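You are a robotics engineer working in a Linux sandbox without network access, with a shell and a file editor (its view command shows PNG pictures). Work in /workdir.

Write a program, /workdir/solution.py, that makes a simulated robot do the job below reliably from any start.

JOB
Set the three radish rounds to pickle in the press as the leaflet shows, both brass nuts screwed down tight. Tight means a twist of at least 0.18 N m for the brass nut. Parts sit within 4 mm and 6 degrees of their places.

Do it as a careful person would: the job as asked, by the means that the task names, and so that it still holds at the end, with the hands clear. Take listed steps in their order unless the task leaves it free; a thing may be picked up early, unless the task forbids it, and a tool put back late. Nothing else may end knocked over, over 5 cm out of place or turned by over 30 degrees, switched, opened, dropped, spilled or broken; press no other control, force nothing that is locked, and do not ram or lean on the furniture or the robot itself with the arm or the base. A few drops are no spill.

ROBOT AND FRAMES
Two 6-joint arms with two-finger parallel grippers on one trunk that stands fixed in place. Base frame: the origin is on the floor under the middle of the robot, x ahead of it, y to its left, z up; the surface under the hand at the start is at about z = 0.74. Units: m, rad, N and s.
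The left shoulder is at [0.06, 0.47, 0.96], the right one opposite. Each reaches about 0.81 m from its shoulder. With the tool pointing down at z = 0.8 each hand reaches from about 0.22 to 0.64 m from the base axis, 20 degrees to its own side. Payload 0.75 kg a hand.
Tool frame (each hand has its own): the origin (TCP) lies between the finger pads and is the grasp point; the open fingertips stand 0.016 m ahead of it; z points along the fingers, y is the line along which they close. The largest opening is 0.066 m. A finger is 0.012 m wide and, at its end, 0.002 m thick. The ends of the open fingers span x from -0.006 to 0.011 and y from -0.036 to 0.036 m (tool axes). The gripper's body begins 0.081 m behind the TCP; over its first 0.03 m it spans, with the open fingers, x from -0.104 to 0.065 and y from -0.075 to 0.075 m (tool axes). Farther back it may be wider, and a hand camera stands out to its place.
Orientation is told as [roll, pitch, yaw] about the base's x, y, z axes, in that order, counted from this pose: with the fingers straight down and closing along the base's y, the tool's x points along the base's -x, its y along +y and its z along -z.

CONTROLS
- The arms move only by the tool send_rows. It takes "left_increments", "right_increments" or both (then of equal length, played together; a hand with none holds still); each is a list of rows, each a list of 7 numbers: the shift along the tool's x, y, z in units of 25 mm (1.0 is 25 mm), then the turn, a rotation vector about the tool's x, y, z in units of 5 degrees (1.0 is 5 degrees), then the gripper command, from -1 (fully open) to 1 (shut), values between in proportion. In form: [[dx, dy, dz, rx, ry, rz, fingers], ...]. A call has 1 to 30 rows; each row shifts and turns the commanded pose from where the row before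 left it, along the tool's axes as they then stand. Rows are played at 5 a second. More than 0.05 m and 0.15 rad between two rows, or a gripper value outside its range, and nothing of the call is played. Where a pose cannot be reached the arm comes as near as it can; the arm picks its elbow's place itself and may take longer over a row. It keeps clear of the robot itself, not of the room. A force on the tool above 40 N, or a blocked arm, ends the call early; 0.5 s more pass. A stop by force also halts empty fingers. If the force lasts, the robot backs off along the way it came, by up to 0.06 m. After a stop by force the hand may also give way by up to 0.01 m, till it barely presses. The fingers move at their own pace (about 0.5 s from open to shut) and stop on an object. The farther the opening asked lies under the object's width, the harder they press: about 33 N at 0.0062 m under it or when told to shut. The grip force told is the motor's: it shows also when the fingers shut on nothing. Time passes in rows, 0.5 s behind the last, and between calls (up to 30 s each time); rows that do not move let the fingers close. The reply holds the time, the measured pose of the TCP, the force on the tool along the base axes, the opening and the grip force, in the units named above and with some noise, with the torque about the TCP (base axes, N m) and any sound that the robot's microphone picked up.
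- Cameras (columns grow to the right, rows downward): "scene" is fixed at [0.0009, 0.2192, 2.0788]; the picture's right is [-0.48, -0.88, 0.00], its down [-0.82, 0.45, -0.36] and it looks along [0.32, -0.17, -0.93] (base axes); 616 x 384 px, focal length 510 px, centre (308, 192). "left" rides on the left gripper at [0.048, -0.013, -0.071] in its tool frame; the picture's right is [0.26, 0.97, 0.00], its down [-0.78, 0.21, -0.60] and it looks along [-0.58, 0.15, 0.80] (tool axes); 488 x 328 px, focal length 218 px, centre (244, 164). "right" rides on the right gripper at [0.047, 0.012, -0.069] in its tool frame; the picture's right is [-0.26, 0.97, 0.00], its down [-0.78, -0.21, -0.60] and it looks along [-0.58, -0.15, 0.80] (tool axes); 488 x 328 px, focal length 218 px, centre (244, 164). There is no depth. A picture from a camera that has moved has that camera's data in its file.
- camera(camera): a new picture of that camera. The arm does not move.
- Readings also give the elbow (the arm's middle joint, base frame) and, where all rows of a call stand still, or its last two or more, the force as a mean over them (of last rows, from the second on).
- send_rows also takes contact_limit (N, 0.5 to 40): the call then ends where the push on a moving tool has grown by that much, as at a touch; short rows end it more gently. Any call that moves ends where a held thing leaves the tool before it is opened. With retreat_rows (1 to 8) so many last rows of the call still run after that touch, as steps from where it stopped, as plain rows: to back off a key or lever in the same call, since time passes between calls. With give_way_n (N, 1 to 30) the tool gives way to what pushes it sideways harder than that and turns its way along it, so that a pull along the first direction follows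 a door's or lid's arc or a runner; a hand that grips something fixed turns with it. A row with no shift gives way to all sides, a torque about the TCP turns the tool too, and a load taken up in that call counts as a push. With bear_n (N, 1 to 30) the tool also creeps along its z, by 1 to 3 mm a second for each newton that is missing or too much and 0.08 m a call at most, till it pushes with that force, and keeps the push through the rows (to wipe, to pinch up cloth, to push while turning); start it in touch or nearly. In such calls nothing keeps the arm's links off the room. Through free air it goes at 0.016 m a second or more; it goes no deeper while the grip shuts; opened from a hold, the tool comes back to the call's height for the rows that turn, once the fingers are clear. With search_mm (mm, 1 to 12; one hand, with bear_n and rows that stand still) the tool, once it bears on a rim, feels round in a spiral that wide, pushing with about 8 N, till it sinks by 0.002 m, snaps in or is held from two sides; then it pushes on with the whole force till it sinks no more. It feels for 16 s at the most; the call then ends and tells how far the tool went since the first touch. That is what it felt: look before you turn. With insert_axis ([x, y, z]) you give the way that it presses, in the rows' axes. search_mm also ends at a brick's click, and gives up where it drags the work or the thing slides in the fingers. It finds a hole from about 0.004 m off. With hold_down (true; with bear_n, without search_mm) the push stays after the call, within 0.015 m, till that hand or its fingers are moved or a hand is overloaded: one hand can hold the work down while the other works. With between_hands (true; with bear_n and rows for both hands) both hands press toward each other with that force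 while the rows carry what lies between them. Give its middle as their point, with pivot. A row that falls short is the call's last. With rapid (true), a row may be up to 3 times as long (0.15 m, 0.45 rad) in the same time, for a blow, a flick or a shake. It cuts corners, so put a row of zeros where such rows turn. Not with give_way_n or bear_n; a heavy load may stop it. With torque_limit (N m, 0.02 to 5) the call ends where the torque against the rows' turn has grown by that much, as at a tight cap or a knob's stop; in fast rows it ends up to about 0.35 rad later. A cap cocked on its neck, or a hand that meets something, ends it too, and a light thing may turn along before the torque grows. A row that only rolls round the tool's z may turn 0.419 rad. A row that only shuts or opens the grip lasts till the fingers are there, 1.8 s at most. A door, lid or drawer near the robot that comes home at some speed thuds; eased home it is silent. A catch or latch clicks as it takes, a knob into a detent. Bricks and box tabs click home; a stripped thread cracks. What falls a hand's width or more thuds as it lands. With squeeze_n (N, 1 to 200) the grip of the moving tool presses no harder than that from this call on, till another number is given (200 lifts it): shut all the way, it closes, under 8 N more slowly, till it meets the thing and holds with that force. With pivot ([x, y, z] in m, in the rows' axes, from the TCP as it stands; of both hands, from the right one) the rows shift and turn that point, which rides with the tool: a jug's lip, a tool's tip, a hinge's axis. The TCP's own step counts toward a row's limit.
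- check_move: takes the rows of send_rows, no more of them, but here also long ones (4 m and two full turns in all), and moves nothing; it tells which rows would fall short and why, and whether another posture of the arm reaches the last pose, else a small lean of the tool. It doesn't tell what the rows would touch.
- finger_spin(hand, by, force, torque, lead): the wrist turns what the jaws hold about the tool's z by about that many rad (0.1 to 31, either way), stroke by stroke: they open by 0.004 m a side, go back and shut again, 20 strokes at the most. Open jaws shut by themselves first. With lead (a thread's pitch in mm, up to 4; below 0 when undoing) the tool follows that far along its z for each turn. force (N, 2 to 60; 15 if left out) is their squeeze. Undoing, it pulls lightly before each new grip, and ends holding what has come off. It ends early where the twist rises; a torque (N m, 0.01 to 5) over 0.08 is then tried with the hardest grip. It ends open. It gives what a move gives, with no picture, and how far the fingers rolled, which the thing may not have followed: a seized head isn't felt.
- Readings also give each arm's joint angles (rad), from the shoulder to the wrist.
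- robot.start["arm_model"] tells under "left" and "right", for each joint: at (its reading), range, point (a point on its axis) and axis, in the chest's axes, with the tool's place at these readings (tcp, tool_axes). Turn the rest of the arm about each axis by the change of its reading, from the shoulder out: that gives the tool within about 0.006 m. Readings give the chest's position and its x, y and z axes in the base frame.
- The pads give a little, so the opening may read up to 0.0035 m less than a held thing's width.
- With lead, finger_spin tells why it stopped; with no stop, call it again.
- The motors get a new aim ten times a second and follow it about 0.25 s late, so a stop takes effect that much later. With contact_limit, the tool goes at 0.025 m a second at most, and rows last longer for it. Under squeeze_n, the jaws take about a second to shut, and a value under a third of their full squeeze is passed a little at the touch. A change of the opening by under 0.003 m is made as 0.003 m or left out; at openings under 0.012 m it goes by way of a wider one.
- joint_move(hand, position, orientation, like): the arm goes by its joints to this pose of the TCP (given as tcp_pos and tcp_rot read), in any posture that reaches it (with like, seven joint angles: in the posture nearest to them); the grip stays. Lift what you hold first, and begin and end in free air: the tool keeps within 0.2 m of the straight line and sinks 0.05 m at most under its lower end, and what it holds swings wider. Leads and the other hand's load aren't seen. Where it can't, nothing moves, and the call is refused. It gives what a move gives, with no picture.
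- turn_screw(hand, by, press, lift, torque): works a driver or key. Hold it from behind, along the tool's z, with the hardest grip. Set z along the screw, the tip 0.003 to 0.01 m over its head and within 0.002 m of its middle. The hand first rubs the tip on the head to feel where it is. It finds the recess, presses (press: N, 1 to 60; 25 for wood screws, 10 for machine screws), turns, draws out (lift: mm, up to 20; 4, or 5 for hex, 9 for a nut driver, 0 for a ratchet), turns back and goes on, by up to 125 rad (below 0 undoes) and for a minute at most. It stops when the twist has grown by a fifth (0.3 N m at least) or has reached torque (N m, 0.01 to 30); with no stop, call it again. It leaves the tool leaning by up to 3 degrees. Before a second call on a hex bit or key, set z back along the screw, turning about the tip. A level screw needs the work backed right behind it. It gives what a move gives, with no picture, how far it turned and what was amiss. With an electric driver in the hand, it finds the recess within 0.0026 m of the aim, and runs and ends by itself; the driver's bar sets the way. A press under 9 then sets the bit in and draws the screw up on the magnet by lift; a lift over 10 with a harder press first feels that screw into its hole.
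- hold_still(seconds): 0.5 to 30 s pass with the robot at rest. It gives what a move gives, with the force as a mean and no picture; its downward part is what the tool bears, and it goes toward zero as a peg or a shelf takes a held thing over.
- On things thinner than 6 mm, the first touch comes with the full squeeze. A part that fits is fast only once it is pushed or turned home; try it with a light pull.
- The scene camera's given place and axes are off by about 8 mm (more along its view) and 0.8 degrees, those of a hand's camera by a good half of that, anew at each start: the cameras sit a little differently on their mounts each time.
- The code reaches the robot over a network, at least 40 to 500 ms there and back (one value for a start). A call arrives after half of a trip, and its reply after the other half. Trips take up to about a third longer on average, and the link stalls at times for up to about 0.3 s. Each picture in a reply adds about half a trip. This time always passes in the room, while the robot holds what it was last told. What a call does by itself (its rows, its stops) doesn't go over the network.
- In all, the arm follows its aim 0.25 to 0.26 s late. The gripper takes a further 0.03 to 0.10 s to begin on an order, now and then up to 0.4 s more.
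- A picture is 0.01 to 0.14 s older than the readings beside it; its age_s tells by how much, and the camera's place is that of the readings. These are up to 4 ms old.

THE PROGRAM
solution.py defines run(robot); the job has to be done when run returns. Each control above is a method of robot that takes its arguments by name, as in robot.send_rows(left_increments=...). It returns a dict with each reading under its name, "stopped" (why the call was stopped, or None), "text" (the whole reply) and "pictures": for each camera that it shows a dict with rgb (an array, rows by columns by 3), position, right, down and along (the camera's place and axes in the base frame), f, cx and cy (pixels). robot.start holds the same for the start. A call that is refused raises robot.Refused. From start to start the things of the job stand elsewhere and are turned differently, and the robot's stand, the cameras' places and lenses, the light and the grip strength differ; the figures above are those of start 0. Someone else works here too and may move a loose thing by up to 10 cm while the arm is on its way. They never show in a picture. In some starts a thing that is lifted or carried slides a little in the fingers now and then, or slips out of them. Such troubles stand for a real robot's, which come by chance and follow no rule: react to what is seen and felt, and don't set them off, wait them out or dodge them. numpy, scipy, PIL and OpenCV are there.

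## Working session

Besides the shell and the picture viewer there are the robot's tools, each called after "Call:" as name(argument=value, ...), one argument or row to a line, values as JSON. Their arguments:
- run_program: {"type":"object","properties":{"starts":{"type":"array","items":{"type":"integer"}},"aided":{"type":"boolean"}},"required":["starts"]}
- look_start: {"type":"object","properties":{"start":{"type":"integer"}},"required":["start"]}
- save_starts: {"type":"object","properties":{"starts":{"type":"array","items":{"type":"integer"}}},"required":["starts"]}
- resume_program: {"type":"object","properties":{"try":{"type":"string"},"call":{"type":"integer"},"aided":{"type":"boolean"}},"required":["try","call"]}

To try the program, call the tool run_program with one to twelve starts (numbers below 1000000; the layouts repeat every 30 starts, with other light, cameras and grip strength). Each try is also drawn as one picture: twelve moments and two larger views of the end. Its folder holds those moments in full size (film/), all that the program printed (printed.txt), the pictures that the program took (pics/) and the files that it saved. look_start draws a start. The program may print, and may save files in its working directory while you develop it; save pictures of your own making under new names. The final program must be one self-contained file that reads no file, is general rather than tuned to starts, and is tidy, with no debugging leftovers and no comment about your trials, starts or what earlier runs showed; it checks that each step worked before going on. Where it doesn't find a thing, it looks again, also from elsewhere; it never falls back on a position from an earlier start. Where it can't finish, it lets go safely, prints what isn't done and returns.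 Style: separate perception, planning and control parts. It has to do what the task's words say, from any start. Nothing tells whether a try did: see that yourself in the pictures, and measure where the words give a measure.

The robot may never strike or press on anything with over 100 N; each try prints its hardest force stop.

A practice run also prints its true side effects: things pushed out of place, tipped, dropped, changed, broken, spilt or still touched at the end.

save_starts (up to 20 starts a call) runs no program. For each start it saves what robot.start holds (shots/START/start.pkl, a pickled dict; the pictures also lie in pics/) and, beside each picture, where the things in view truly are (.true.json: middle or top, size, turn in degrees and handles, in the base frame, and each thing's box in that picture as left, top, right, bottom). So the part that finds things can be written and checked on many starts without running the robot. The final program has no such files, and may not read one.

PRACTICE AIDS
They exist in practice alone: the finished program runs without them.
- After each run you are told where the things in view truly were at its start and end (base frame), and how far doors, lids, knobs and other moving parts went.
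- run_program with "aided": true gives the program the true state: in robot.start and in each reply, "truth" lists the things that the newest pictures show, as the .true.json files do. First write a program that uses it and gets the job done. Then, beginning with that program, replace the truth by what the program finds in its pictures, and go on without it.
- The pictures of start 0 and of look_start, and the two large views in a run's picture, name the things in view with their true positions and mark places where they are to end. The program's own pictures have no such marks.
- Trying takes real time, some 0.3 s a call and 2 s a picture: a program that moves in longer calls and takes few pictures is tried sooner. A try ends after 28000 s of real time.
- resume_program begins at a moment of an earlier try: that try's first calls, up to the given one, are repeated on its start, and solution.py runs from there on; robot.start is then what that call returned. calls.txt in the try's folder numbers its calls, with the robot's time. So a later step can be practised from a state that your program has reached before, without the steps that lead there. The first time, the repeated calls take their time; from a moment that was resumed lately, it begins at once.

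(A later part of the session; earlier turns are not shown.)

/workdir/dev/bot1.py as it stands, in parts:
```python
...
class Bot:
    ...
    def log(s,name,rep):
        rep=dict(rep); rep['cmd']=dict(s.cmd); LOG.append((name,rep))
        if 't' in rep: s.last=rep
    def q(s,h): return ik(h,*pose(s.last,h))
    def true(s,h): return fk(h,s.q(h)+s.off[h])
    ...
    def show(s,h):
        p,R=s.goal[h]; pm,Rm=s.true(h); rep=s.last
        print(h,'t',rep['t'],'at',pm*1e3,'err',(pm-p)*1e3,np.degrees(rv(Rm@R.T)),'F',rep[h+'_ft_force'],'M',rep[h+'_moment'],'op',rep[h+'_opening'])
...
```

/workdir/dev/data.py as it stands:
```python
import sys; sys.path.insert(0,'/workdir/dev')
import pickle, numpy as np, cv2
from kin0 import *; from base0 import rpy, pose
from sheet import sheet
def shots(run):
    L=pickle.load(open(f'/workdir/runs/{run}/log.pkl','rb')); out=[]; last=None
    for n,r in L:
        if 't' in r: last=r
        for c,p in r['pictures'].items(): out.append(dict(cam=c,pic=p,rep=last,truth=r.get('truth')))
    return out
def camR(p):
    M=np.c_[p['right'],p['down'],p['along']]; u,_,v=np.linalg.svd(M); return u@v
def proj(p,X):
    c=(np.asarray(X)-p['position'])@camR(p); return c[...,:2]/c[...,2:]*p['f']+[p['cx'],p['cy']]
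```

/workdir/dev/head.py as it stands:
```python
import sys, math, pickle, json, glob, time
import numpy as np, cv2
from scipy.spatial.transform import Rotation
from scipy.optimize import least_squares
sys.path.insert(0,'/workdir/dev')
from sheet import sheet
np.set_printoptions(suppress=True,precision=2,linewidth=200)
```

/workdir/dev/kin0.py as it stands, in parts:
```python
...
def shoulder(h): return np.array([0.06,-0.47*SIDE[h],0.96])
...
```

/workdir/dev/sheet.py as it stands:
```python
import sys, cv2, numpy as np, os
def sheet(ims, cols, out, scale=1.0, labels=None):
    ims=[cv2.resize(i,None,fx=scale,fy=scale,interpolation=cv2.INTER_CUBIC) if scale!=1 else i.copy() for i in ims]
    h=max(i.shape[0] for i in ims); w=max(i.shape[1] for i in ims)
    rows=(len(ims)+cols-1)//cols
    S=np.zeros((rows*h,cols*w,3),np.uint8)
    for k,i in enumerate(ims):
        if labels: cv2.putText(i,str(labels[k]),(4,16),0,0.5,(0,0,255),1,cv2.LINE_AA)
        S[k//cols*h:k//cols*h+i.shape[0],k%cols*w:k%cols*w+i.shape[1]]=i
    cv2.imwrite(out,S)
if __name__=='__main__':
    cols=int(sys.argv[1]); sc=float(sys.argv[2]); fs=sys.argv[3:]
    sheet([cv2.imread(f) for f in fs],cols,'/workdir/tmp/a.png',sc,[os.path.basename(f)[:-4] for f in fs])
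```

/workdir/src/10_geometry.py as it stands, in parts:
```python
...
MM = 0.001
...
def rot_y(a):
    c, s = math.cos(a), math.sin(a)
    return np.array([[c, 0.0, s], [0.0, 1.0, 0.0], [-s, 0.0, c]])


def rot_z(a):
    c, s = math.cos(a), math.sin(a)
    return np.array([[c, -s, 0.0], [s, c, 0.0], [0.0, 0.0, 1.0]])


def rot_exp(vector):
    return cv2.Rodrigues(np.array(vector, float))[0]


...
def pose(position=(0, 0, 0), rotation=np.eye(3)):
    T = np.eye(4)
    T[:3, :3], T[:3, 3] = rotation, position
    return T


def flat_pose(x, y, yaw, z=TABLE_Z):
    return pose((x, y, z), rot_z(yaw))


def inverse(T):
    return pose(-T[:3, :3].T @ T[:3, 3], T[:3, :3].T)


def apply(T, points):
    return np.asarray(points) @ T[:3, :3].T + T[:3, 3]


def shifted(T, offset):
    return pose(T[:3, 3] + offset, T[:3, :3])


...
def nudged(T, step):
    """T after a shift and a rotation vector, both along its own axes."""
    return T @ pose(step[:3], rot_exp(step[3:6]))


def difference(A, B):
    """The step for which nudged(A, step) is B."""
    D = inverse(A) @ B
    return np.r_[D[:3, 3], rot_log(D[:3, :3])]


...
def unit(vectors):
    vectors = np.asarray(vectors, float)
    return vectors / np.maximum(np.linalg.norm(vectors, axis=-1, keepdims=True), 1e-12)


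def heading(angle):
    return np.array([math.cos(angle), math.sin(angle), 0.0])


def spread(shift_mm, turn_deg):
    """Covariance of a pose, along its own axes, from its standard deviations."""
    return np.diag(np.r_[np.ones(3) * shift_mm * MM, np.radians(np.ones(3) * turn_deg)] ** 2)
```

View /workdir/tmp/a.png

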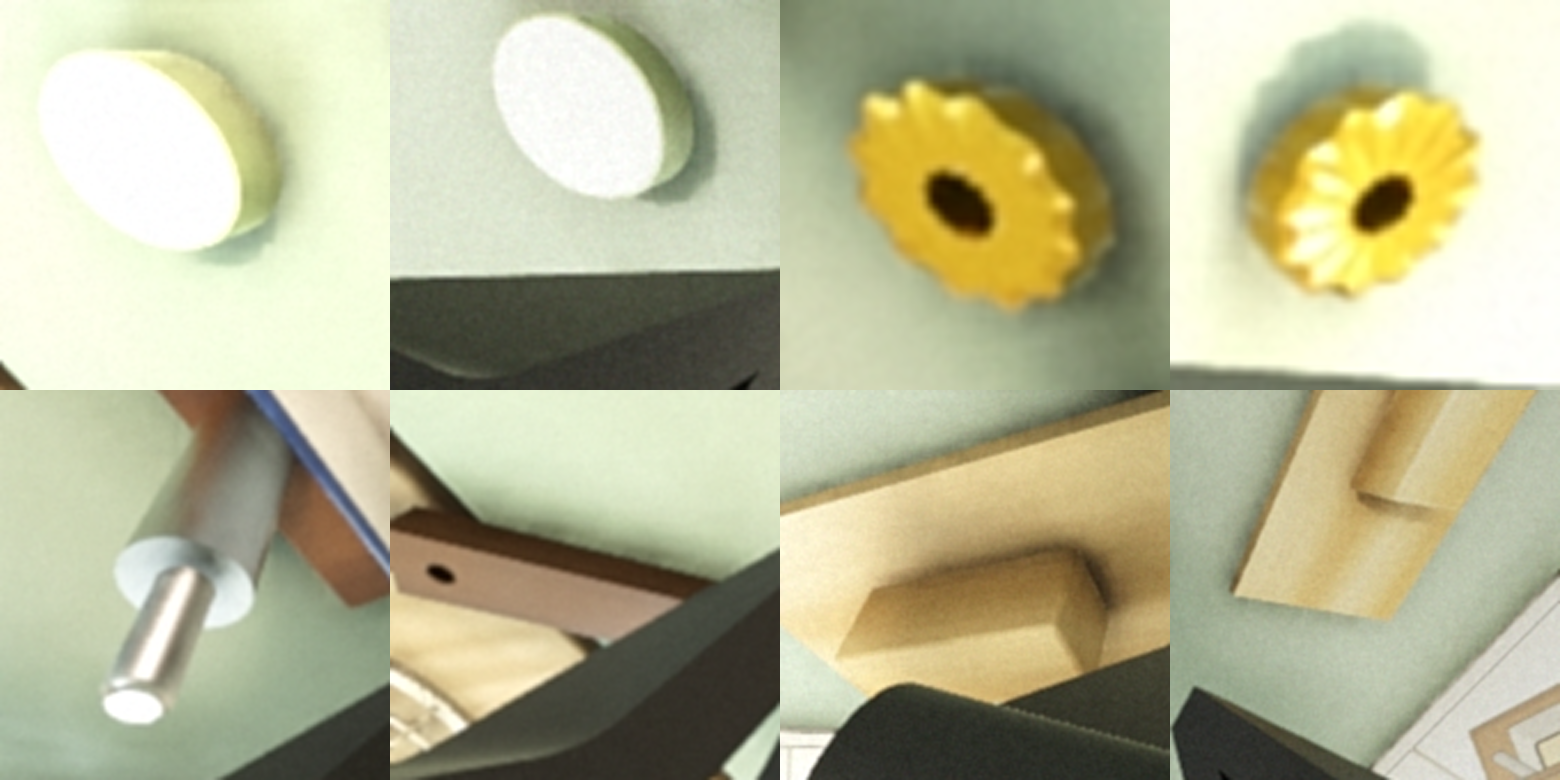

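```bash
cd /workdir; cat > dev/fmask.py <<'E'
exec(open('/workdir/dev/head.py').read()); exec(open('/workdir/src/10_geometry.py').read())
from data import shots, camR
NOM={'left':pose(np.array([48.06,-12.83,-71.46])*MM,np.array([[0.2558,0.9667,0.0002],[-0.7759,0.2054,-0.5965],[-0.5767,0.1524,0.8026]]).T),
'right':pose(np.array([48.01,12.77,-71.81])*MM,np.array([[-0.2562,0.9666,0.0003],[-0.7757,-0.2054,-0.5968],[-0.5768,-0.1531,0.8024]]).T)}
MT={'left':np.array([-4.8,.4,-.2])*MM,'right':np.array([-2,-6.2,-1.8])*MM}
its=[]
for run in ('006_start7',):
    for s in shots(run):
        h=s['cam']
        if h=='scene': continue
        o=s['rep'][h+'_opening']
        if any(i[0]==h and abs(i[1]-o)<.004 for i in its): continue
        its.append((h,o,s['pic']['rgb']))
s=[s for s in shots('009_start7') if s['cam']=='left']
for k in (-4,-2): its.append(('left',s[k]['rep']['left_opening'],s[k]['pic']['rgb']))
print([(i[0],i[1]) for i in its])
def dark(rgb):
    g=cv2.GaussianBlur(rgb.astype(np.float32),(0,0),1); m=((g.max(2)<100)&(g.max(2)-g.min(2)<20)).astype(np.uint8); m=cv2.morphologyEx(m,cv2.MORPH_OPEN,np.ones((5,5),np.uint8))
    n,lab=cv2.connectedComponents(m); k=np.unique(lab[-3:]); return np.isin(lab,k[k>0])
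D=[dark(i[2])[::2,::2] for i in its]
A=np.array([[8,1.5,19.4],[-3.2,1.5,19.4],[26,1.5,-55],[26,23,-55],[-16,1.5,-55],[-16,23,-55]])
def mask(h,o,Hs,sc=.5):
    m=np.zeros((int(328*sc),int(488*sc)),np.uint8)
    for H in Hs:
        for s in (-1,1):
            c=apply(inverse(shifted(NOM[h],MT[h])),(H*MM+[0,o/2,0])*[1,s,1]); uv=c[:,:2]/np.maximum(c[:,2:],.002)*218+[243.5,163.5]
            cv2.fillConvexPoly(m,cv2.convexHull((uv*sc).astype(np.int32)),1)
    return m>0
def cost(B):
    c=0
    for i,d in zip(its,D): m=mask(i[0],i[1],[A,B]); c+=12*(d&~m).sum()+(m&~d).sum()
    return c
rng=np.random.default_rng(0)
B=np.array([[x,y,z] for x,z in((20,-35),(32,-45),(34,-62),(-20,-62)) for y in (0,24.)]); best=cost(B)
for k in range(9000):
    C=B.copy(); C[rng.integers(len(B))]+=rng.integers(-3,4,3); c=cost(C)
    if c<best: B,best=C,c
print(B.astype(int).tolist(),best)
ims=[]
for i in its:
    im=cv2.convertScaleAbs(i[2][:,:,::-1],alpha=1.3); cv2.drawContours(im,cv2.findContours(mask(i[0],i[1],[A,B],1).astype(np.uint8),cv2.RETR_LIST,1)[0],-1,(0,0,255)); ims.append(im)
sheet(ims,4,'/workdir/tmp/a.png',.7)
E
python dev/fmask.py
```

```text
[('right', 0.0661), ('left', 0.0661), ('right', 0.0499), ('right', 0.0331), ('right', 0.0171), ('right', 0.0), ('left', 0.0499), ('left', 0.0331), ('left', 0.0171), ('left', 0.0), ('left', 0.0), ('left', 0.0177)]
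[[1, -3, -16], [12, 16, -31], [23, -2, -43], [28, 23, -48], [41, 0, -68], [37, 15, -73], [-29, 6, -53], [-17, 25, -58]] 52071
```

View /workdir/tmp/a.png

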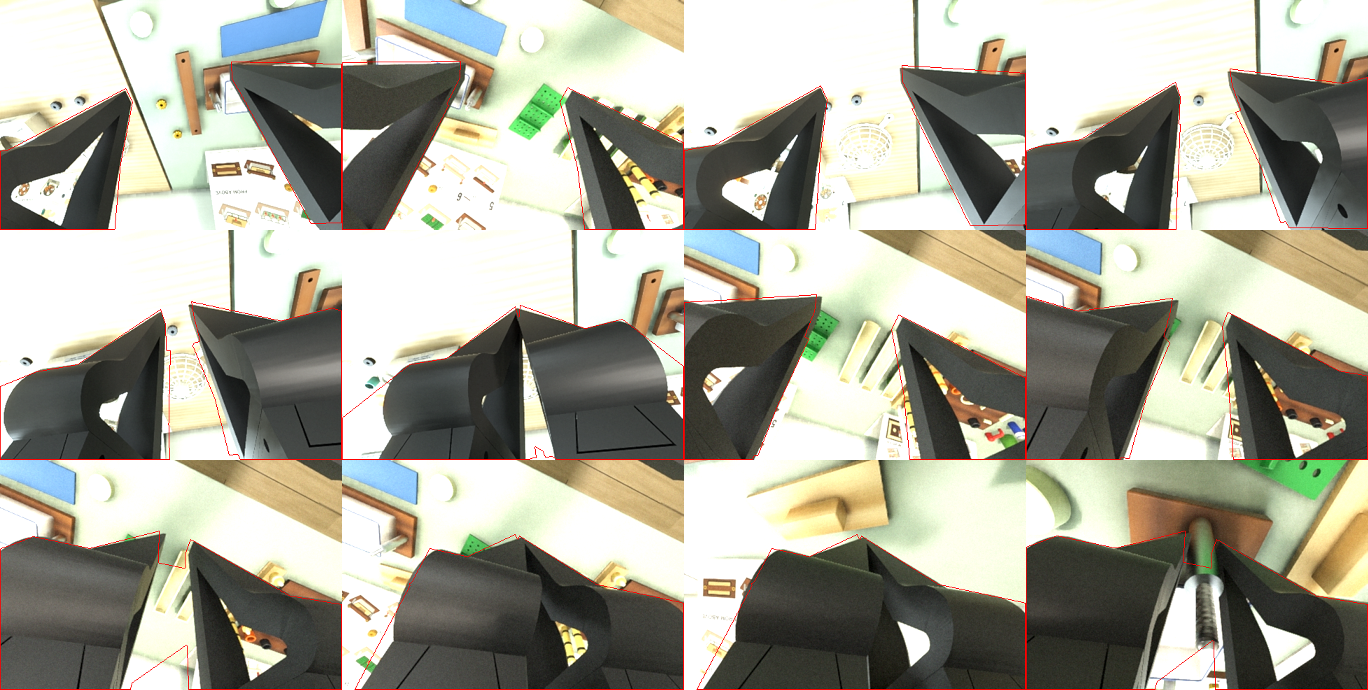

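```bash
cd /workdir; cat > src/00_head.py <<'E'
"""Assemble the pickle press: grid, three radish rounds, plate, cross bar and two nuts.

The file has five parts: geometry, models, perception, planning and control, and the job,
which strings them together in the order of the leaflet.
"""
import itertools
import math
from collections import namedtuple

import cv2
import numpy as np
from scipy.spatial.transform import Rotation


E
cat > src/20_parts.py <<'E'


# ======================================================================================
# Models: the parts (sizes in mm, origin in the middle of the underside, x lengthwise)
# ======================================================================================

OUTLINE, MARK, RIDGE = range(3)

# A cue is a weighted sum of log colours, clipped to a range, that is high on the thing.
CUES = {
    "blue": ((-0.5, -0.5, 1.0), -0.3, 1.0),
    "brown": ((1.0, -1.0, 0.0), 0.0, 0.5),
    "green": ((-0.5, 1.0, -0.5), 0.1, 0.7),
    "tan": ((1.0, -0.3, -0.7), 0.03, 0.5),
    "gold": ((0.5, 0.3, -0.8), 0.2, 1.0),
    "white": ((0.3, 0.0, 1.2), 5.0, 9.0),
    "light": ((0.4, 0.4, 0.2), 0.0, 9.0),
    "dark": ((-0.4, -0.4, -0.2), -9.0, 0.0),
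}
CUE_NAMES = list(CUES)
SLAB_AXES = np.array([[1, 0, 0], [0, 1, 0], [0, 0, 1], [1, 1, 0], [1, -1, 0]], float)
SLAB_AXES /= np.linalg.norm(SLAB_AXES, axis=1, keepdims=True)


def rectangle(length, width, spacing, margin=1.5):
    """Points round a rectangle, and their outward normals."""
    points, normals = [], []
    for (nx, ny), (reach, span) in zip(((1, 0), (0, 1), (-1, 0), (0, -1)),
                                       itertools.cycle(((length, width), (width, length)))):
        run = max(span / 2 - margin, 0)
        for along in np.linspace(-run, run, 1 + round(2 * run / spacing)):
            points.append((nx * reach / 2 - ny * along, ny * reach / 2 + nx * along, 0))
            normals.append((nx, ny, 0))
    return np.array(points, float), np.array(normals, float)


def circle(diameter, count):
    normals = np.array([heading(2 * math.pi * k / count) for k in range(count)])
    return normals * diameter / 2, normals


class Shape:
    """Upright blocks and drums, with the edges by which a camera can place them."""

    def __init__(self, name, symmetry):
        self.name = name
        self.symmetry = symmetry  # turn about z that leaves it the same; 0 if it is round
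        self.centres, self.slabs, self.footprints, self._edges = [], [], [], []

    def line(self, points, tangents, face, other, cue, kind, solid=-1):
        tags = np.tile([CUE_NAMES.index(cue), kind, solid], (len(points), 1))
        columns = np.broadcast_arrays(points * MM, tangents, face, other)
        self._edges.append(np.hstack([*columns, tags]))

    def _solid(self, at, height, slabs, corners, walls, ring, cue):
        at, index = np.array(at, float), len(self.centres)
        self.centres.append((at + UP * height / 2) * MM)
        self.slabs.append(np.array(slabs) * MM)
        self.footprints.append(np.vstack([corners + at, corners + at + UP * height]) * MM)
        if cue is None:
            return
        points, normals = ring
        for level, face in ((0, -UP), (height, UP)):
            self.line(points + at + UP * level, np.cross(UP, normals), face, normals,
                      cue, OUTLINE, index)
        rise = np.arange(2.5, height - 2, 3.5)[:, None] * UP
        for k, corner in enumerate(corners):
            self.line(corner + at + rise, UP, walls[k], walls[(k + 1) % len(walls)],
                      cue, OUTLINE, index)

    def block(self, at, length, width, height, cue=None, spacing=4):
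        corners = np.array([[1, 1, 0], [-1, 1, 0], [-1, -1, 0], [1, -1, 0]]) * [length, width, 0]
        slabs = length / 2, width / 2, height / 2, length + width, length + width
        self._solid(at, height, slabs, corners / 2, circle(1, 4)[1],
                    rectangle(length, width, spacing), cue)

    def drum(self, at, diameter, height, cue=None):
        ring = circle(diameter, 36)
        corners = ring[0] @ rot_z(math.pi / 36).T
        slabs = np.array([diameter, diameter, height, diameter, diameter]) / 2
        self._solid(at, height, slabs, corners, ring[1], ring, cue)

    def patch(self, at, ring, cue, face=UP, solid=0):
        """The border of a level patch on which the cue is high."""
        self.line(ring[0] + at, np.cross(UP, ring[1]), face, ring[1], cue, MARK, solid)

    def finish(self):
        table = np.vstack(self._edges)
        self.point, self.tangent, self.face, self.other = np.split(table[:, :12], 4, axis=1)
        self.cue, self.kind, self.solid = table[:, 12:].astype(int).T
        self.centres, self.slabs = np.array(self.centres), np.array(self.slabs)
        self.corners = np.vstack(self.footprints) if self.footprints else self.point
        self.size = np.ptp(self.corners, axis=0)
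        return self


def tub_shape(post=107, rim=(174.1, 85.5, 65.5)):
    shape = Shape("tub", math.pi)
    shape.block((0, 0, 0), 250, 116, 14, "brown", spacing=5)
    for side in (-1, 1):
        shape.block((0, side * 43, 14), 178, 3.5, 52)
        shape.block((side * 87.3, 0, 14), 3.5, 89, 52)
        shape.drum((side * post, 0, 14), 18, 71)
        shape.drum((side * post, 0, 85), 8, 34)
    points, normals = rectangle(rim[0], rim[1], 4, margin=7)
    shape.line(points + UP * rim[2], np.cross(UP, normals), UP, normals, "blue", RIDGE)
    return shape.finish()


def grid_shape(floor=5, rib=(27.5, 3, 78)):
    shape = Shape("grid", math.pi)
    shape.block((0, 0, 0), 166, 78, floor, "green", spacing=3)
    for side in (-1, 1):
        shape.block((side * rib[0], 0, floor), rib[1], rib[2], 23 - floor, "green", spacing=3)
    return shape.finish()


def radish_shape(top=44.5):
    shape = Shape("radish round", 0)
    shape.drum((0, 0, 0), 46, 22)
    shape.patch((0, 0, 22), circle(top, 48), "white")
    shape.patch((0, 0, 0), circle(top, 48), "white", face=-UP)
    return shape.finish()


def plate_shape(slab=10, handle=(70, 22)):
    shape = Shape("plate", math.pi)
    shape.block((0, 0, 0), 164, 76, slab, "tan", spacing=3)
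    shape.block((0, 0, slab), handle[0], handle[1], 40 - slab, "tan", spacing=3)
    return shape.finish()


def bar_shape(post=107, hole=9.5):
    shape = Shape("bar", math.pi)
    shape.block((0, 0, 0), 250, 32, 16, "brown", spacing=3)
    for side in (-1, 1):
        shape.patch((side * post, 0, 16), circle(hole, 16), "dark")
    return shape.finish()


def nut_shape(body=27.5, hole=8.5):
    shape = Shape("nut", 0)
    shape.drum((0, 0, 0), body, 18, "gold")
    shape.patch((0, 0, 18), circle(hole, 20), "dark")
    shape.patch((0, 0, 0), circle(hole, 20), "dark", face=-UP)
    return shape.finish()


def board_shape():
    shape = Shape("cutting board", math.pi)
    shape.block((0, 0, 0), 200, 66, 6, "blue")
    return shape.finish()


TUB, GRID, RADISH, PLATE = tub_shape(), grid_shape(), radish_shape(), plate_shape()
BAR, NUT, BOARD = bar_shape(), nut_shape(), board_shape()
E
cat > src/21_robot.py <<'E'


# ======================================================================================
# Models: the arms, the grippers and their cameras
# ======================================================================================

SIDE = {"left": -1.0, "right": 1.0}
SHOULDER = {hand: np.array([0.06, -0.47 * side, 0.96]) for hand, side in SIDE.items()}
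UPPER_ARM, ELBOW_SET, FOREARM, HAND_LENGTH = 0.3, 0.06, 0.3, 0.2
POINTING_DOWN = np.diag([-1.0, 1.0, -1.0])
FULL_OPENING = 0.066
FINGERTIP = 0.016


def camera_mount(position_mm, right, along):
    right, along = unit(right), unit(along)
    down = unit(np.cross(along, right))
    return pose(np.array(position_mm) * MM, np.c_[np.cross(down, along), down, along])


CAMERA_MOUNT = {
    "left": camera_mount((48.0, -12.8, -71.6), (0.256, 0.967, 0), (-0.577, 0.153, 0.803)),
    "right": camera_mount((48.0, 12.8, -71.6), (-0.256, 0.967, 0), (-0.577, -0.153, 0.803)),
}

# Two convex hulls that cover a finger; y counts outward from its pad.
FINGER_HULLS = [
    np.array([[8, 1.5, 19.4], [-3.2, 1.5, 19.4], [26, 1.5, -55], [26, 23, -55],
              [-16, 1.5, -55], [-16, 23, -55]]) * MM,
    np.array([[2, 2, -20], [12, 16, -31], [24, 2, -44], [28, 23, -48], [36, 2, -62],
              [34, 20, -64], [-29, 6, -53], [-17, 25, -58]]) * MM,
]


def forward(hand, q):
    """Pose of the tool at the six joint angles."""
    s = SIDE[hand]
    R = rot_z(s * q[0]) @ rot_y(q[1])
    position = SHOULDER[hand] + R @ [ELBOW_SET, 0.0, UPPER_ARM]
    R = R @ rot_y(q[2])
    position = position + FOREARM * R[:, 2]
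    R = R @ rot_z(s * q[3]) @ rot_y(q[4]) @ rot_z(s * q[5])
    return pose(position + HAND_LENGTH * R[:, 2], R)


def joints_for(hand, T):
    """Joint angles for one pose or a stack of poses; beyond reach the arm is straight."""
    wrist = T[..., :3, 3] - HAND_LENGTH * T[..., :3, 2] - SHOULDER[hand]
    x, y, z = np.moveaxis(wrist, -1, 0)
    upper, offset = math.hypot(UPPER_ARM, ELBOW_SET), math.atan2(ELBOW_SET, UPPER_ARM)
    cosine = (x * x + y * y + z * z - upper ** 2 - FOREARM ** 2) / (2 * upper * FOREARM)
    bend = np.arccos(np.clip(cosine, -1, 1))
    q1 = np.arctan2(y, x)
    q2 = (np.arctan2(np.hypot(x, y), z) - offset
          - np.arctan2(FOREARM * np.sin(bend), upper + FOREARM * np.cos(bend)))
    q3 = bend + offset
    c1, s1, c2, s2 = np.cos(q1), np.sin(q1), np.cos(q2 + q3), np.sin(q2 + q3)
    undo = np.array([[c1 * c2, s1 * c2, -s2], [-s1, c1, 0 * c1], [c1 * s2, s1 * s2, c2]])
    M = np.moveaxis(undo, (0, 1), (-2, -1)) @ T[..., :3, :3]
    q4 = np.arctan2(M[..., 1, 2], M[..., 0, 2])
    q5 = np.arccos(np.clip(M[..., 2, 2], -1, 1))
    q6 = np.arctan2(M[..., 2, 1], -M[..., 2, 0])
    s = SIDE[hand]
    return np.stack([s * q1, q2, q3, s * q4, q5, s * q6], axis=-1)


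def read_pose(reply, hand):
    turn = Rotation.from_euler("xyz", reply[hand + "_tcp_rot"]).as_matrix()
    return pose(reply[hand + "_tcp_pos"], turn @ POINTING_DOWN)


def finger_shape(opening):
    """Three edges of each finger that stand against the background, in the tool frame."""
    shape = Shape("fingers", 0)
    run = np.linspace(3, 32, 14)[:, None]
    for side in (-1, 1):
        pad = side * (opening / MM / 2 + 1.57)
        front, back = np.array([7.83, pad - side * 0.75, 19.4]), np.array([-3.18, pad, 19.4])
        for points, way, outward in (
                (front + run * [0.243, side * 0.299, -1], (0.243, side * 0.299, -1), (1, side, 0.3)),
                (back + run * [-0.172, 0, -1], (-0.172, 0, -1), (-1, -side, 0.3)),
                (back + np.linspace(2, 9, 6)[:, None] * [1, 0, 0], (1, 0, 0), (0, -side, 1))):
            shape.line(points, unit(way), -UP, unit(outward), "dark", MARK)
    return shape.finish()
E
cat > src/30_fitting.py <<'E'


# ======================================================================================
# Perception: fitting a shape to the edges in a picture
# ======================================================================================

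Matches = namedtuple("Matches", "index pixel normal tried")
Sighting = namedtuple("Sighting", "pose covariance support count matches")


def sample(image, pixels):
    pixels = pixels.astype(np.float32)
    return cv2.remap(image, pixels[..., 0], pixels[..., 1], cv2.INTER_LINEAR,
                     borderMode=cv2.BORDER_REPLICATE)


class Picture:
    """A picture with the place and lens of its camera."""

    def __init__(self, rgb, place, lens):
        self.rgb = np.asarray(rgb, np.float32)
        self.place, self.lens = place, np.array(lens, float)
        self.blocked = np.zeros(self.rgb.shape[:2], np.uint8)
        self.blocked[:2], self.blocked[-2:], self.blocked[:, :2], self.blocked[:, -2:] = 1, 1, 1, 1
        self._logs, self._cues = np.log(self.rgb + 8), {}

    def cue(self, name):
        if name not in self._cues:
            weights, low, high = CUES[name]
            self._cues[name] = np.clip(self._logs @ np.float32(weights), low, high)
        return self._cues[name]

    def pixels(self, points):
        """Pixels of points that are given along the camera's axes."""
        return points[..., :2] / np.maximum(points[..., 2:], 0.002) * self.lens[0] + self.lens[1:]

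    def project(self, T, points):
        return self.pixels(apply(inverse(self.place) @ T, points))

    def block(self, T, hulls, margin):
        """Leave out the part of the picture that these convex hulls cover."""
        for hull in hulls:
            outline = cv2.convexHull(np.clip(self.project(T, hull), -9000, 9000).astype(np.int32))
            cv2.fillConvexPoly(self.blocked, outline, 1)
            cv2.polylines(self.blocked, [outline], True, 1, 2 * margin)

    def is_clear(self, pixels):
        return sample(self.blocked, pixels.reshape(1, -1, 2)).reshape(pixels.shape[:-1]) == 0


def crossings(shape, origin, targets):
    """Where rays from origin (0) through targets (1) enter and leave each solid."""
    start = (origin - shape.centres) @ SLAB_AXES.T
    pace = ((targets - origin) @ SLAB_AXES.T)[:, None] + 1e-12
    first, second = (-shape.slabs - start) / pace, (shape.slabs - start) / pace
    return np.minimum(first, second).max(2), np.maximum(first, second).min(2)


def visible_edges(picture, shape, T, others):
    """Indices of the shape's edge points that the picture should show."""
    view = inverse(T) @ picture.place
    eye = view[:3, 3]
    sight = unit(eye - shape.point)
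    facing, other = (shape.face * sight).sum(1), (shape.other * sight).sum(1)
    seen = np.where(shape.kind == OUTLINE, facing * other < 0, facing > 0.15)
    seen &= (shape.point - eye) @ view[:3, 2] > 0.02
    seen &= picture.is_clear(picture.project(T, shape.point))
    index = np.flatnonzero(seen)
    if len(shape.centres) and len(index):
        enter, leave = crossings(shape, eye, shape.point[index] + 0.0005 * shape.face[index])
        foreign = np.arange(len(shape.centres)) != shape.solid[index, None]
        before = (enter < 0.97) | (shape.kind[index, None] == OUTLINE)
        index = index[~((enter < leave) & (leave > 0) & foreign & before).any(1)]
    for other_shape, other_pose in others:
        relative = inverse(other_pose) @ T
        enter, leave = crossings(other_shape, apply(relative, eye),
                                 apply(relative, shape.point[index]))
        index = index[~((enter < leave) & (leave > 0) & (enter < 0.97)).any(1)]
    return index


def edge_frames(picture, shape, T, index):
    """Pixels of edge points, and the directions in which they lead off the thing."""
    points = shape.point[index]
    pixels = picture.project(T, points)
    along = unit(picture.project(T, points + 1e-4 * shape.tangent[index]) - pixels)
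    outward = shape.other[index] + shape.face[index] * (shape.kind[index, None] == OUTLINE)
    normals = along[:, ::-1] * [-1, 1]
    flip = ((picture.project(T, points + 1e-4 * outward) - pixels) * normals).sum(1) < 0
    return pixels, np.where(flip[:, None], -normals, normals)


def edge_jacobian(picture, T, points, normals):
    """How far edge points move across their edges (pixels) when T is nudged."""
    relative = inverse(picture.place) @ T
    seen = apply(relative, points)
    depth = np.maximum(seen[:, 2:], 0.002)
    pull = np.c_[normals, -(normals * seen[:, :2]).sum(1, keepdims=True) / depth]
    pull = pull * picture.lens[0] / depth @ relative[:3, :3]
    return np.c_[pull, np.cross(points, pull)]


def smoothed(profiles, sigma):
    return cv2.GaussianBlur(profiles, (int(sigma * 6) | 1, 1), sigma, borderType=cv2.BORDER_REPLICATE)


def edge_profiles(picture, shape, index, pixels, normals, steps):
    """Strength of each edge point's cue, and the colours, along a line across the edge."""
    lines = pixels[:, None] + steps[:, None] * normals[:, None]
    aside = (normals[:, ::-1] * [-1.2, 1.2])[:, None]

    def read(image, rows):
        return sum(sample(image, lines[rows] + k * aside[rows]) for k in (-1, 0, 1)) / 3

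    strength = np.zeros(lines.shape[:2], np.float32)
    for cue in np.unique(shape.cue[index]):
        rows = shape.cue[index] == cue
        values = read(picture.cue(CUE_NAMES[cue]), rows)
        step = -5 * np.gradient(smoothed(values, 1.6), axis=1)
        ridge = 2 * (smoothed(values, 2.5) - smoothed(values, 7))
        strength[rows] = np.where(shape.kind[index][rows, None] == RIDGE, ridge, step)
    covered = (sample(picture.blocked, lines) > 0).astype(np.uint8)
    strength[cv2.dilate(covered, np.ones((1, 5), np.uint8)) > 0] = 0
    return strength, read(picture.rgb, slice(None))


def match_edges(picture, shape, T, covariance, others):
    """Look across each visible edge point, as far as the pose is in doubt, for its edge."""
    index = visible_edges(picture, shape, T, others)
    if not len(index):
        return Matches(index, np.zeros((0, 2)), np.zeros((0, 2)), 0)
    pixels, normals = edge_frames(picture, shape, T, index)
    J = edge_jacobian(picture, T, shape.point[index], normals)
    doubt = np.clip(np.sqrt(((J @ covariance) * J).sum(1)), 1.0, 12.0)[:, None]
    half = int(5 * doubt.max()) + 10
    steps = np.arange(-half, half + 1) * 0.5
    strength, colours = edge_profiles(picture, shape, index, pixels, normals, steps)
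    peaks = (strength >= np.roll(strength, 1, 1)) & (strength >= np.roll(strength, -1, 1))
    peaks &= (strength > 0.07) & (np.abs(steps) <= 2.5 * doubt)
    merit = peaks * np.sqrt(np.abs(strength)) * np.exp(-0.25 * (steps / doubt) ** 2)
    rows = np.flatnonzero(merit.max(1) > 0)
    around = (rows[:, None], merit[rows].argmax(1)[:, None] + np.arange(-4, 5))
    # A step lies where the colour changes fastest, a ridge where the cue is strongest.
    colours, strength = colours[around], strength[around]
    contrast = colours[:, -2:].mean(1) - colours[:, :2].mean(1)
    change = np.gradient((colours * contrast[:, None]).sum(2), axis=1)
    weights = np.where(shape.kind[index[rows], None] == RIDGE, strength, change)
    weights = np.maximum(weights - 0.3 * weights.max(1, keepdims=True), 1e-6)
    offsets = (weights * steps[around[1]]).sum(1) / weights.sum(1)
    found = pixels[rows] + offsets[:, None] * normals[rows]
    return Matches(index[rows], found, normals[rows], len(index))


def misfit(picture, shape, T, matches):
    gaps = picture.project(T, shape.point[matches.index]) - matches.pixel
    return (gaps * matches.normal).sum(1)


def refine(picture, shape, T, prior, covariance, others, doubt):
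    """Pull T onto the edges, with a search that narrows from doubt down to a pixel."""
    stiffness = np.linalg.inv(covariance)
    for share in (1.0, 0.6, 0.35, 0.2, 0.1, 0.03, 0.0):
        matches = match_edges(picture, shape, T, doubt * share ** 2, others)
        points = shape.point[matches.index]
        for _ in range(3):
            J = edge_jacobian(picture, T, points, matches.normal)
            gaps = misfit(picture, shape, T, matches)
            scale = 0.6 + 0.7 * share * np.sqrt(((J @ doubt) * J).sum(1)).clip(0, 12)
            weights = 1 / (scale ** 2 + gaps ** 2)
            information = J.T @ (J * weights[:, None])
            pull = J.T @ (weights * gaps) + stiffness @ difference(prior, T)
            T = nudged(T, -np.linalg.solve(information + stiffness, pull))
    count = int((np.abs(misfit(picture, shape, T, matches)) < 1.3).sum())
    return Sighting(T, np.linalg.inv(information / 3 + stiffness),
                    count / max(matches.tried, 1), count, matches)


def likely_poses(picture, shape, prior, covariance, others, keep):
    """Among many poses drawn round the prior, those under which most edges show."""
    index = visible_edges(picture, shape, prior, others)
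    if len(index) < 8:
        return []
    index = index[::1 + len(index) // 90]
    _, normals = edge_frames(picture, shape, prior, index)
    steps = np.random.default_rng(0).multivariate_normal(np.zeros(6), covariance, 4000) * 1.2
    turns = Rotation.from_rotvec(steps[:, 3:]).as_matrix()
    pixels = picture.project(prior, shape.point[index] @ turns.transpose(0, 2, 1) + steps[:, None, :3])
    scores = np.zeros(pixels.shape[:2])
    for cue, kind in set(zip(shape.cue[index], shape.kind[index] == RIDGE)):
        columns = (shape.cue[index] == cue) & ((shape.kind[index] == RIDGE) == kind)
        image = cv2.GaussianBlur(picture.cue(CUE_NAMES[cue]), (0, 0), 2.5)
        at, across = pixels[:, columns], 4 * normals[columns]
        inner, outer = sample(image, at - across), sample(image, at + across)
        rise = 4 * (sample(image, at) - (inner + outer) / 2) if kind else inner - outer
        scores[:, columns] = np.clip(rise, -0.1, 0.2)
    totals = (scores * (sample(picture.blocked, pixels) == 0)).sum(1)
    chosen = []
    for k in np.argsort(-totals)[:200]:
        if len(chosen) < keep and all(np.abs(pixels[k] - pixels[j]).mean() > 4 for j in chosen):
            chosen.append(k)
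    return [nudged(prior, steps[k]) for k in chosen]


def fit(picture, shape, prior, covariance, others=(), tries=3):
    """The pose near the prior that the picture supports best."""
    sightings = [refine(picture, shape, prior, prior, covariance, others, covariance)]
    for T in likely_poses(picture, shape, prior, covariance, others, tries):
        sightings.append(refine(picture, shape, T, prior, covariance, others, covariance / 6))

    def merit(sighting):
        step = difference(prior, sighting.pose)
        return sighting.count * (0.5 + sighting.support) - step @ np.linalg.solve(covariance, step)

    return max(sightings, key=merit)
E
cat > src/31_calibration.py <<'E'


# ======================================================================================
# Perception: where the hands and their cameras truly are
# ======================================================================================

Shot = namedtuple("Shot", "hand rgb lens joints opening")


def told_lens(record):
    return np.array([record["f"], record["cx"] - 0.5, record["cy"] - 0.5])


def told_place(record):
    u, _, v = np.linalg.svd(np.c_[record["right"], record["down"], record["along"]])
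    return pose(record["position"], u @ v)


class ArmModel:
    """One arm's errors: six joint offsets, six of the camera's mount, three of its lens."""

    DOUBT = np.r_[[0.05] * 6, [0.004] * 3, [0.008] * 3, 0.012, 1.0, 1.0]
    WOBBLE = spread(0.7, 0.25)  # what the model leaves unexplained, at the camera

    def __init__(self, hand):
        self.hand, self.errors = hand, np.zeros(15)

    @property
    def offsets(self):
        return self.errors[:6]

    @property
    def mount(self):
        return nudged(CAMERA_MOUNT[self.hand], self.errors[6:12])

    def tool(self, joints):
        return forward(self.hand, joints + self.offsets)

    def lens(self, shot):
        return shot.lens * [1 + self.errors[12], 1, 1] + np.r_[0, self.errors[13:]]

    def picture(self, shot):
        tool = self.tool(shot.joints)
        picture = Picture(shot.rgb, tool @ self.mount, self.lens(shot))
        hulls = [(hull + [0, shot.opening / 2, 0]) * [1, side, 1]
                 for hull in FINGER_HULLS for side in (-1, 1)]
        picture.block(tool, hulls, 4)
        return picture


def carried(covariance, origin, target):
    """A pose covariance along the axes of origin, as it shows at target."""
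    T = inverse(target) @ origin
    R = T[:3, :3]
    adjoint = np.block([[R, np.cross(T[:3, 3], R.T).T], [np.zeros((3, 3)), R]])
    return adjoint @ covariance @ adjoint.T


class Calibration:
    """Finds both arms' errors and the tub's place from pictures of the tub and the fingers."""

    TUB_DOUBT = np.array([0.02, 0.02, 0.004, 0.003, 0.003, 0.05])

    def __init__(self, models, tub):
        self.models, self.first_guess = models, tub
        self.views = []
        self.state = np.zeros(36)
        self.doubt = np.r_[ArmModel.DOUBT, ArmModel.DOUBT, self.TUB_DOUBT]
        self.covariance = np.diag(self.doubt ** 2)

    def _adopt(self, state):
        self.models["left"].errors, self.models["right"].errors = state[:15], state[15:30]
        self.tub = nudged(self.first_guess, state[30:])

    def _seen_from(self, shot, shape):
        """Pose of the tub or the fingers along the camera's axes."""
        model = self.models[shot.hand]
        if shape is not TUB:
            return inverse(model.mount)
        return inverse(model.tool(shot.joints) @ model.mount) @ self.tub

    def _slope(self, function):
        self._adopt(self.state)
        value, columns = function(), []
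        for step in np.eye(len(self.state)) * 1e-6:
            self._adopt(self.state + step)
            columns.append((function() - value) / 1e-6)
        self._adopt(self.state)
        return value, np.array(columns).T

    def add(self, shot, shape):
        """Use a picture of the tub or of the fingers; tells whether it showed them."""
        self._adopt(self.state)
        model, expected = self.models[shot.hand], self._seen_from(shot, shape)
        _, J = self._slope(lambda: difference(expected, self._seen_from(shot, shape)))
        doubt = J @ self.covariance @ J.T + carried(4 * ArmModel.WOBBLE, np.eye(4), expected)
        picture = model.picture(shot) if shape is TUB else Picture(shot.rgb, None, model.lens(shot))
        picture.place = np.eye(4)
        sighting = fit(picture, shape, expected, doubt, tries=8)
        if sighting.support < 0.55 or sighting.count < (60 if shape is TUB else 35):
            return False
        self.views.append((shot, shape, picture, sighting.matches))
        self._solve()
        return True

    def _misfit(self, shot, shape, picture, matches):
        picture.lens = self.models[shot.hand].lens(shot)
        return misfit(picture, shape, self._seen_from(shot, shape), matches)

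    def _solve(self):
        for _ in range(4):
            normal, pull = np.diag(self.doubt ** -2), self.state / self.doubt ** 2
            for view in self.views:
                shot, shape, picture, matches = view
                gaps, J = self._slope(lambda view=view: self._misfit(*view))
                T = self._seen_from(shot, shape)
                K = edge_jacobian(picture, T, shape.point[matches.index], matches.normal)
                wobble = carried(ArmModel.WOBBLE, np.eye(4), T) if shape is TUB else spread(0.6, 0.3)
                rest = gaps - K @ np.linalg.solve(K.T @ K + 0.1 * np.linalg.inv(wobble), K.T @ gaps)
                noise = np.diag(0.3 + 3 * rest ** 2) + K @ wobble @ K.T
                weighted = np.linalg.solve(noise, J)
                normal, pull = normal + J.T @ weighted, pull + weighted.T @ gaps
            self.covariance = np.linalg.inv(normal)
            self.state = self.state - self.covariance @ pull
        self._adopt(self.state)
E
cat > dev/lib.py <<'E'
import os; os.environ.setdefault('OMP_NUM_THREADS','1')
exec(open('/workdir/dev/head.py').read())
for _f in sorted(glob.glob('/workdir/src/*.py')): exec(compile(open(_f).read(),_f,'exec'))
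from data import shots
def mkshot(s):
    h=s['cam']; return Shot(h,s['pic']['rgb'],told_lens(s['pic']),joints_for(h,read_pose(s['rep'],h)),s['rep'][h+'_opening'])
SH={'press tub':TUB,'drain grid':GRID,'radish round':RADISH,'pressing plate':PLATE,'cross bar':BAR,'brass nut':NUT,'small cutting board':BOARD}
def truth(things):
    return [(SH[t['name']],flat_pose(*t['centre'][:2],math.radians(t['yaw']),t['centre'][2]-t['size'][2]/2)) for t in things if t['name'] in SH]
def start_truth(s): return truth(json.load(open(f'/workdir/shots/{s%30}/pics/000_scene.true.json'))['things'])
def overlay(pic,items,z=1,im=None):
    if im is None:
        im=cv2.resize(np.ascontiguousarray(pic.rgb[:,:,::-1]).astype(np.uint8),None,fx=z,fy=z,interpolation=cv2.INTER_CUBIC)
    P=lambda u:tuple(np.round((u+.5)*z-.5).clip(-1e4,1e4).astype(int))
    for shape,T,m in items:
        for u in pic.project(T,shape.point[visible_edges(pic,shape,T,())]): cv2.circle(im,P(u),0 if z<2 else 1,(0,0,255),-1)
        if m is not None:
            for u in m.pixel: cv2.circle(im,P(u),0 if z<2 else 1,(255,0,255) if shape is GRID else (0,255,0),-1)
    return im
E
cat > dev/c1.py <<'E'
exec(open('/workdir/dev/lib.py').read())
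for run,st in (('006_start7',7),('005_start11',11),('004_start0',0)):
    S=[mkshot(s) for s in shots(run) if s['cam']!='scene']
    tub=[T for s,T in start_truth(st) if s is TUB][0]
    M={h:ArmModel(h) for h in SIDE}; C=Calibration(M,nudged(tub,np.array([.01,-.015,0,0,0,.02])))
    t=time.time()
    for s in S[:2]: print('fingers',C.add(s,finger_shape(s.opening)))
    use=[s for s in S if s.opening>.06]; use=use[::max(1,len(use)//20)]
    print([int(C.add(s,TUB)) for s in use],time.time()-t)
    for h in SIDE: e=M[h].errors; print(h,np.degrees(e[:6]),(M[h].mount-CAMERA_MOUNT[h])[:3,3]*1e3,np.degrees(e[9:12]),e[12]*100,e[13:])
    print(difference(tub,C.tub)*1e3)
    pickle.dump(({h:M[h].errors for h in SIDE},C.tub),open(f'/workdir/tmp/cal{st}.pkl','wb'))
E
python dev/c1.py
```

```text
fingers True
fingers True
[1, 1, 1, 1, 1, 1, 1, 1, 1, 1, 1, 0, 1, 1, 1, 1, 1, 1, 1, 1, 1, 1, 1] 5.8946533203125
left [-1.83 -0.61  0.47  5.84 -0.61  3.79] [-5.15 -1.67  0.75] [-0.08  0.07  0.02] -0.4618722025225375 [ 0.28 -0.41]
right [-1.46  0.02 -0.45  1.53  3.08 -2.  ] [-2.14 -4.81 -1.54] [-0.24 -0.28 -0.11] -0.7740028942221325 [-0.13 -0.08]
[  4.8    0.76   3.7    4.39  -0.26 -16.84]
fingers True
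fingers True
[1, 1, 0, 0, 0, 0, 0, 0, 0, 1, 1, 1, 1, 1, 1, 1, 1, 1, 1, 0, 1, 1, 1, 1, 1, 1, 1, 1, 1, 0, 0, 0, 0, 0, 0] 6.12160587310791
left [-1.12 -0.54  1.79  0.91 -0.2  -3.07] [ 1.34 -1.32 -4.7 ] [ 0.44 -0.96 -0.64] -0.5574868950271789 [0.81 0.28]
right [-0.57  0.41 -0.18  2.   -0.86 -1.25] [-2.11 -5.1   4.19] [-0.03 -0.35  0.09] -0.5800228342387854 [-0.73  0.87]
[-4.    2.38 -2.01  0.71 -0.14 -6.69]
fingers True
fingers True
[1, 1, 1, 1, 1, 1, 1, 1, 1, 0, 1, 1, 0, 1, 1, 0, 0, 1, 0, 0, 0] 3.5540947914123535
left [-0.5  -0.62  0.38  0.92 -0.2   1.56] [-2.79  1.55 -1.89] [ 0.44 -0.41 -0.75] -0.4001507406776694 [ 0.81 -0.85]
right [-0.23 -1.38  2.07  1.84 -2.87 -0.93] [ 8.56  0.73 -7.81] [-0.13 -0.07 -0.13] -0.7481290546437483 [1.06 0.38]
[ -0.91  -1.17   1.85  -3.45   4.03 -12.28]
```

```bash
cd /workdir; cat > src/40_poses.py <<'E'


# ======================================================================================
# Planning: poses that a hand can reach
# ======================================================================================

def bearing(hand, point):
    """Direction of a point as seen from the shoulder."""
    return math.atan2(*(point[:2] - SHOULDER[hand][:2])[::-1])


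def tool_turn(facing, lean=0.0, toward=None):
    """The camera looks along facing; the fingers lean from the vertical toward a direction."""
    toward = facing if toward is None else toward
    return rot_exp(lean * heading(toward - math.pi / 2)) @ rot_z(facing) @ POINTING_DOWN


def park_pose(hand):
    position = np.array([0.27, -0.60 * SIDE[hand], 1.05])
    return pose(position, tool_turn(0.0))


def view_pose(hand, point, swing, lean, distance):
    """A tool pose whose camera sees the point beside the fingertips."""
    outward = bearing(hand, point)
    R = tool_turn(outward + SIDE[hand] * swing, lean, outward)
    sight = unit([-0.3, -0.1 * SIDE[hand], 1.0])
    return pose(point - R @ (CAMERA_MOUNT[hand][:3, 3] + distance * sight), R)
E
cat > dev/design.py <<'E'
exec(open('/workdir/dev/lib.py').read())
tub=flat_pose(.5,0,math.pi/2); M={h:ArmModel(h) for h in SIDE}; C=Calibration(M,tub); blank=np.zeros((328,488,3),np.uint8); lens=np.array([218,243.5,163.5])
def info(shot,shape):
    C._adopt(C.state); T=C._seen_from(shot,shape); p=M[shot.hand].picture(shot) if shape is TUB else Picture(blank,None,lens); p.place=np.eye(4)
    i=visible_edges(p,shape,T,()); px,n=edge_frames(p,shape,T,i); m=Matches(i,px,n,len(i))
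    g,J=C._slope(lambda:C._misfit(shot,shape,p,m)); K=edge_jacobian(p,T,shape.point[i],n)
    w=carried(ArmModel.WOBBLE,np.eye(4),T) if shape is TUB else spread(.6,.3)
    return J.T@np.linalg.solve(np.eye(len(i))*.5+K@w@K.T,J),len(i)
H=np.diag(C.doubt**-2)
for h in SIDE: H=H+info(Shot(h,blank,lens,np.array([.7,.1,1.4,0,1.5,.7]),.066),finger_shape(.066))[0]
cands={}
for sw in range(-150,151,30):
  for le in (-15,0,15,30,45,55):
    for d in (.2,.25,.3,.36,.42):
        I=0;ok=True
        for h in SIDE:
            T=view_pose(h,tub[:3,3]+[0,0,.04],math.radians(sw),math.radians(le),d); q=joints_for(h,T)
            if q[2]<.65 or T[2,3]<.915 or abs(q[5])>2.7 or not .4<q[4]<2.05 or q[1]>1.05 or T[0,3]>.6: ok=False;break
            i,n=info(Shot(h,blank,lens,q,.066),TUB); I=I+i
            if n<120: ok=False
        if ok: cands[sw,le,d]=(I,T[2,3])
print(len(cands))
W=[]
for p,f,le in (((.5,-.107,.85),0,0),((.5,-.107,.85),1.5,0),((.5,-.107,.85),-1.5,0),((.5,0,.78),1.57,.35),((.5,0,.78),-1.57,-.35),((.35,-.3,.76),0,0),((.6,-.2,.76),.5,.5),((.33,0,.76),1,0)):
    q=joints_for('right',pose(p,tool_turn(f,le))); T0=forward('right',q); near=abs(p[1])<.12 and p[0]>.4
    def fn():
        T=M['right'].tool(q); D=difference(inverse(tub)@T0,inverse(C.tub)@T) if near else difference(T0,T)*[.3,.3,1,1,1,.3]
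        return D*[1e3,1e3,1e3,115,115,115]
    W.append(C._slope(fn)[1])
W=np.vstack(W); cost=lambda H:np.sqrt(np.trace(W@np.linalg.solve(H,W.T))/len(W))
for n in (3,4,5,6):
    sel=[]
    for it in range(4*n):
        if len(sel)==n: sel.pop(0)
        base=H+sum(cands[k][0] for k in sel); sel.append(min((k for k in cands if k not in sel),key=lambda k:cost(base+cands[k][0])))
    Hh=H+sum(cands[k][0] for k in sel); print(n,cost(Hh),[(k,round(cands[k][1],3)) for k in sel]); print(np.sqrt(np.diag(W@np.linalg.solve(Hh,W.T))).reshape(-1,6)[[0,3,5]].ravel())
E
python dev/design.py
```

```text
72
3 0.713498556538262 [((120, 15, 0.25), np.float64(0.942)), ((90, 45, 0.42), np.float64(0.993)), ((-60, 15, 0.25), np.float64(0.941))]
[0.7  0.71 1.05 0.42 0.4  0.64 0.87 0.84 1.08 0.34 0.41 0.64 0.54 0.33 1.13 0.29 0.42 0.25]
4 0.6492172102832644 [((120, 15, 0.25), np.float64(0.942)), ((90, 45, 0.42), np.float64(0.993)), ((-90, 15, 0.25), np.float64(0.944)), ((-60, 45, 0.42), np.float64(1.004))]
[0.63 0.65 0.97 0.4  0.37 0.63 0.78 0.73 0.99 0.31 0.39 0.63 0.41 0.27 1.03 0.28 0.37 0.22]
5 0.6028235265063414 [((120, 15, 0.25), np.float64(0.942)), ((90, 45, 0.42), np.float64(0.993)), ((-60, 15, 0.25), np.float64(0.941)), ((-60, 45, 0.42), np.float64(1.004)), ((-90, 15, 0.25), np.float64(0.944))]
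[0.56 0.58 0.9  0.34 0.31 0.61 0.71 0.65 0.93 0.26 0.33 0.62 0.39 0.25 0.98 0.26 0.34 0.21]
6 0.5653316651839339 [((120, 15, 0.25), np.float64(0.942)), ((90, 45, 0.42), np.float64(0.993)), ((-60, 15, 0.25), np.float64(0.941)), ((-60, 45, 0.42), np.float64(1.004)), ((-90, 15, 0.25), np.float64(0.944)), ((90, 30, 0.25), np.float64(0.919))]
[0.51 0.52 0.84 0.33 0.28 0.6  0.67 0.6  0.85 0.24 0.32 0.6  0.37 0.24 0.92 0.24 0.31 0.21]
```

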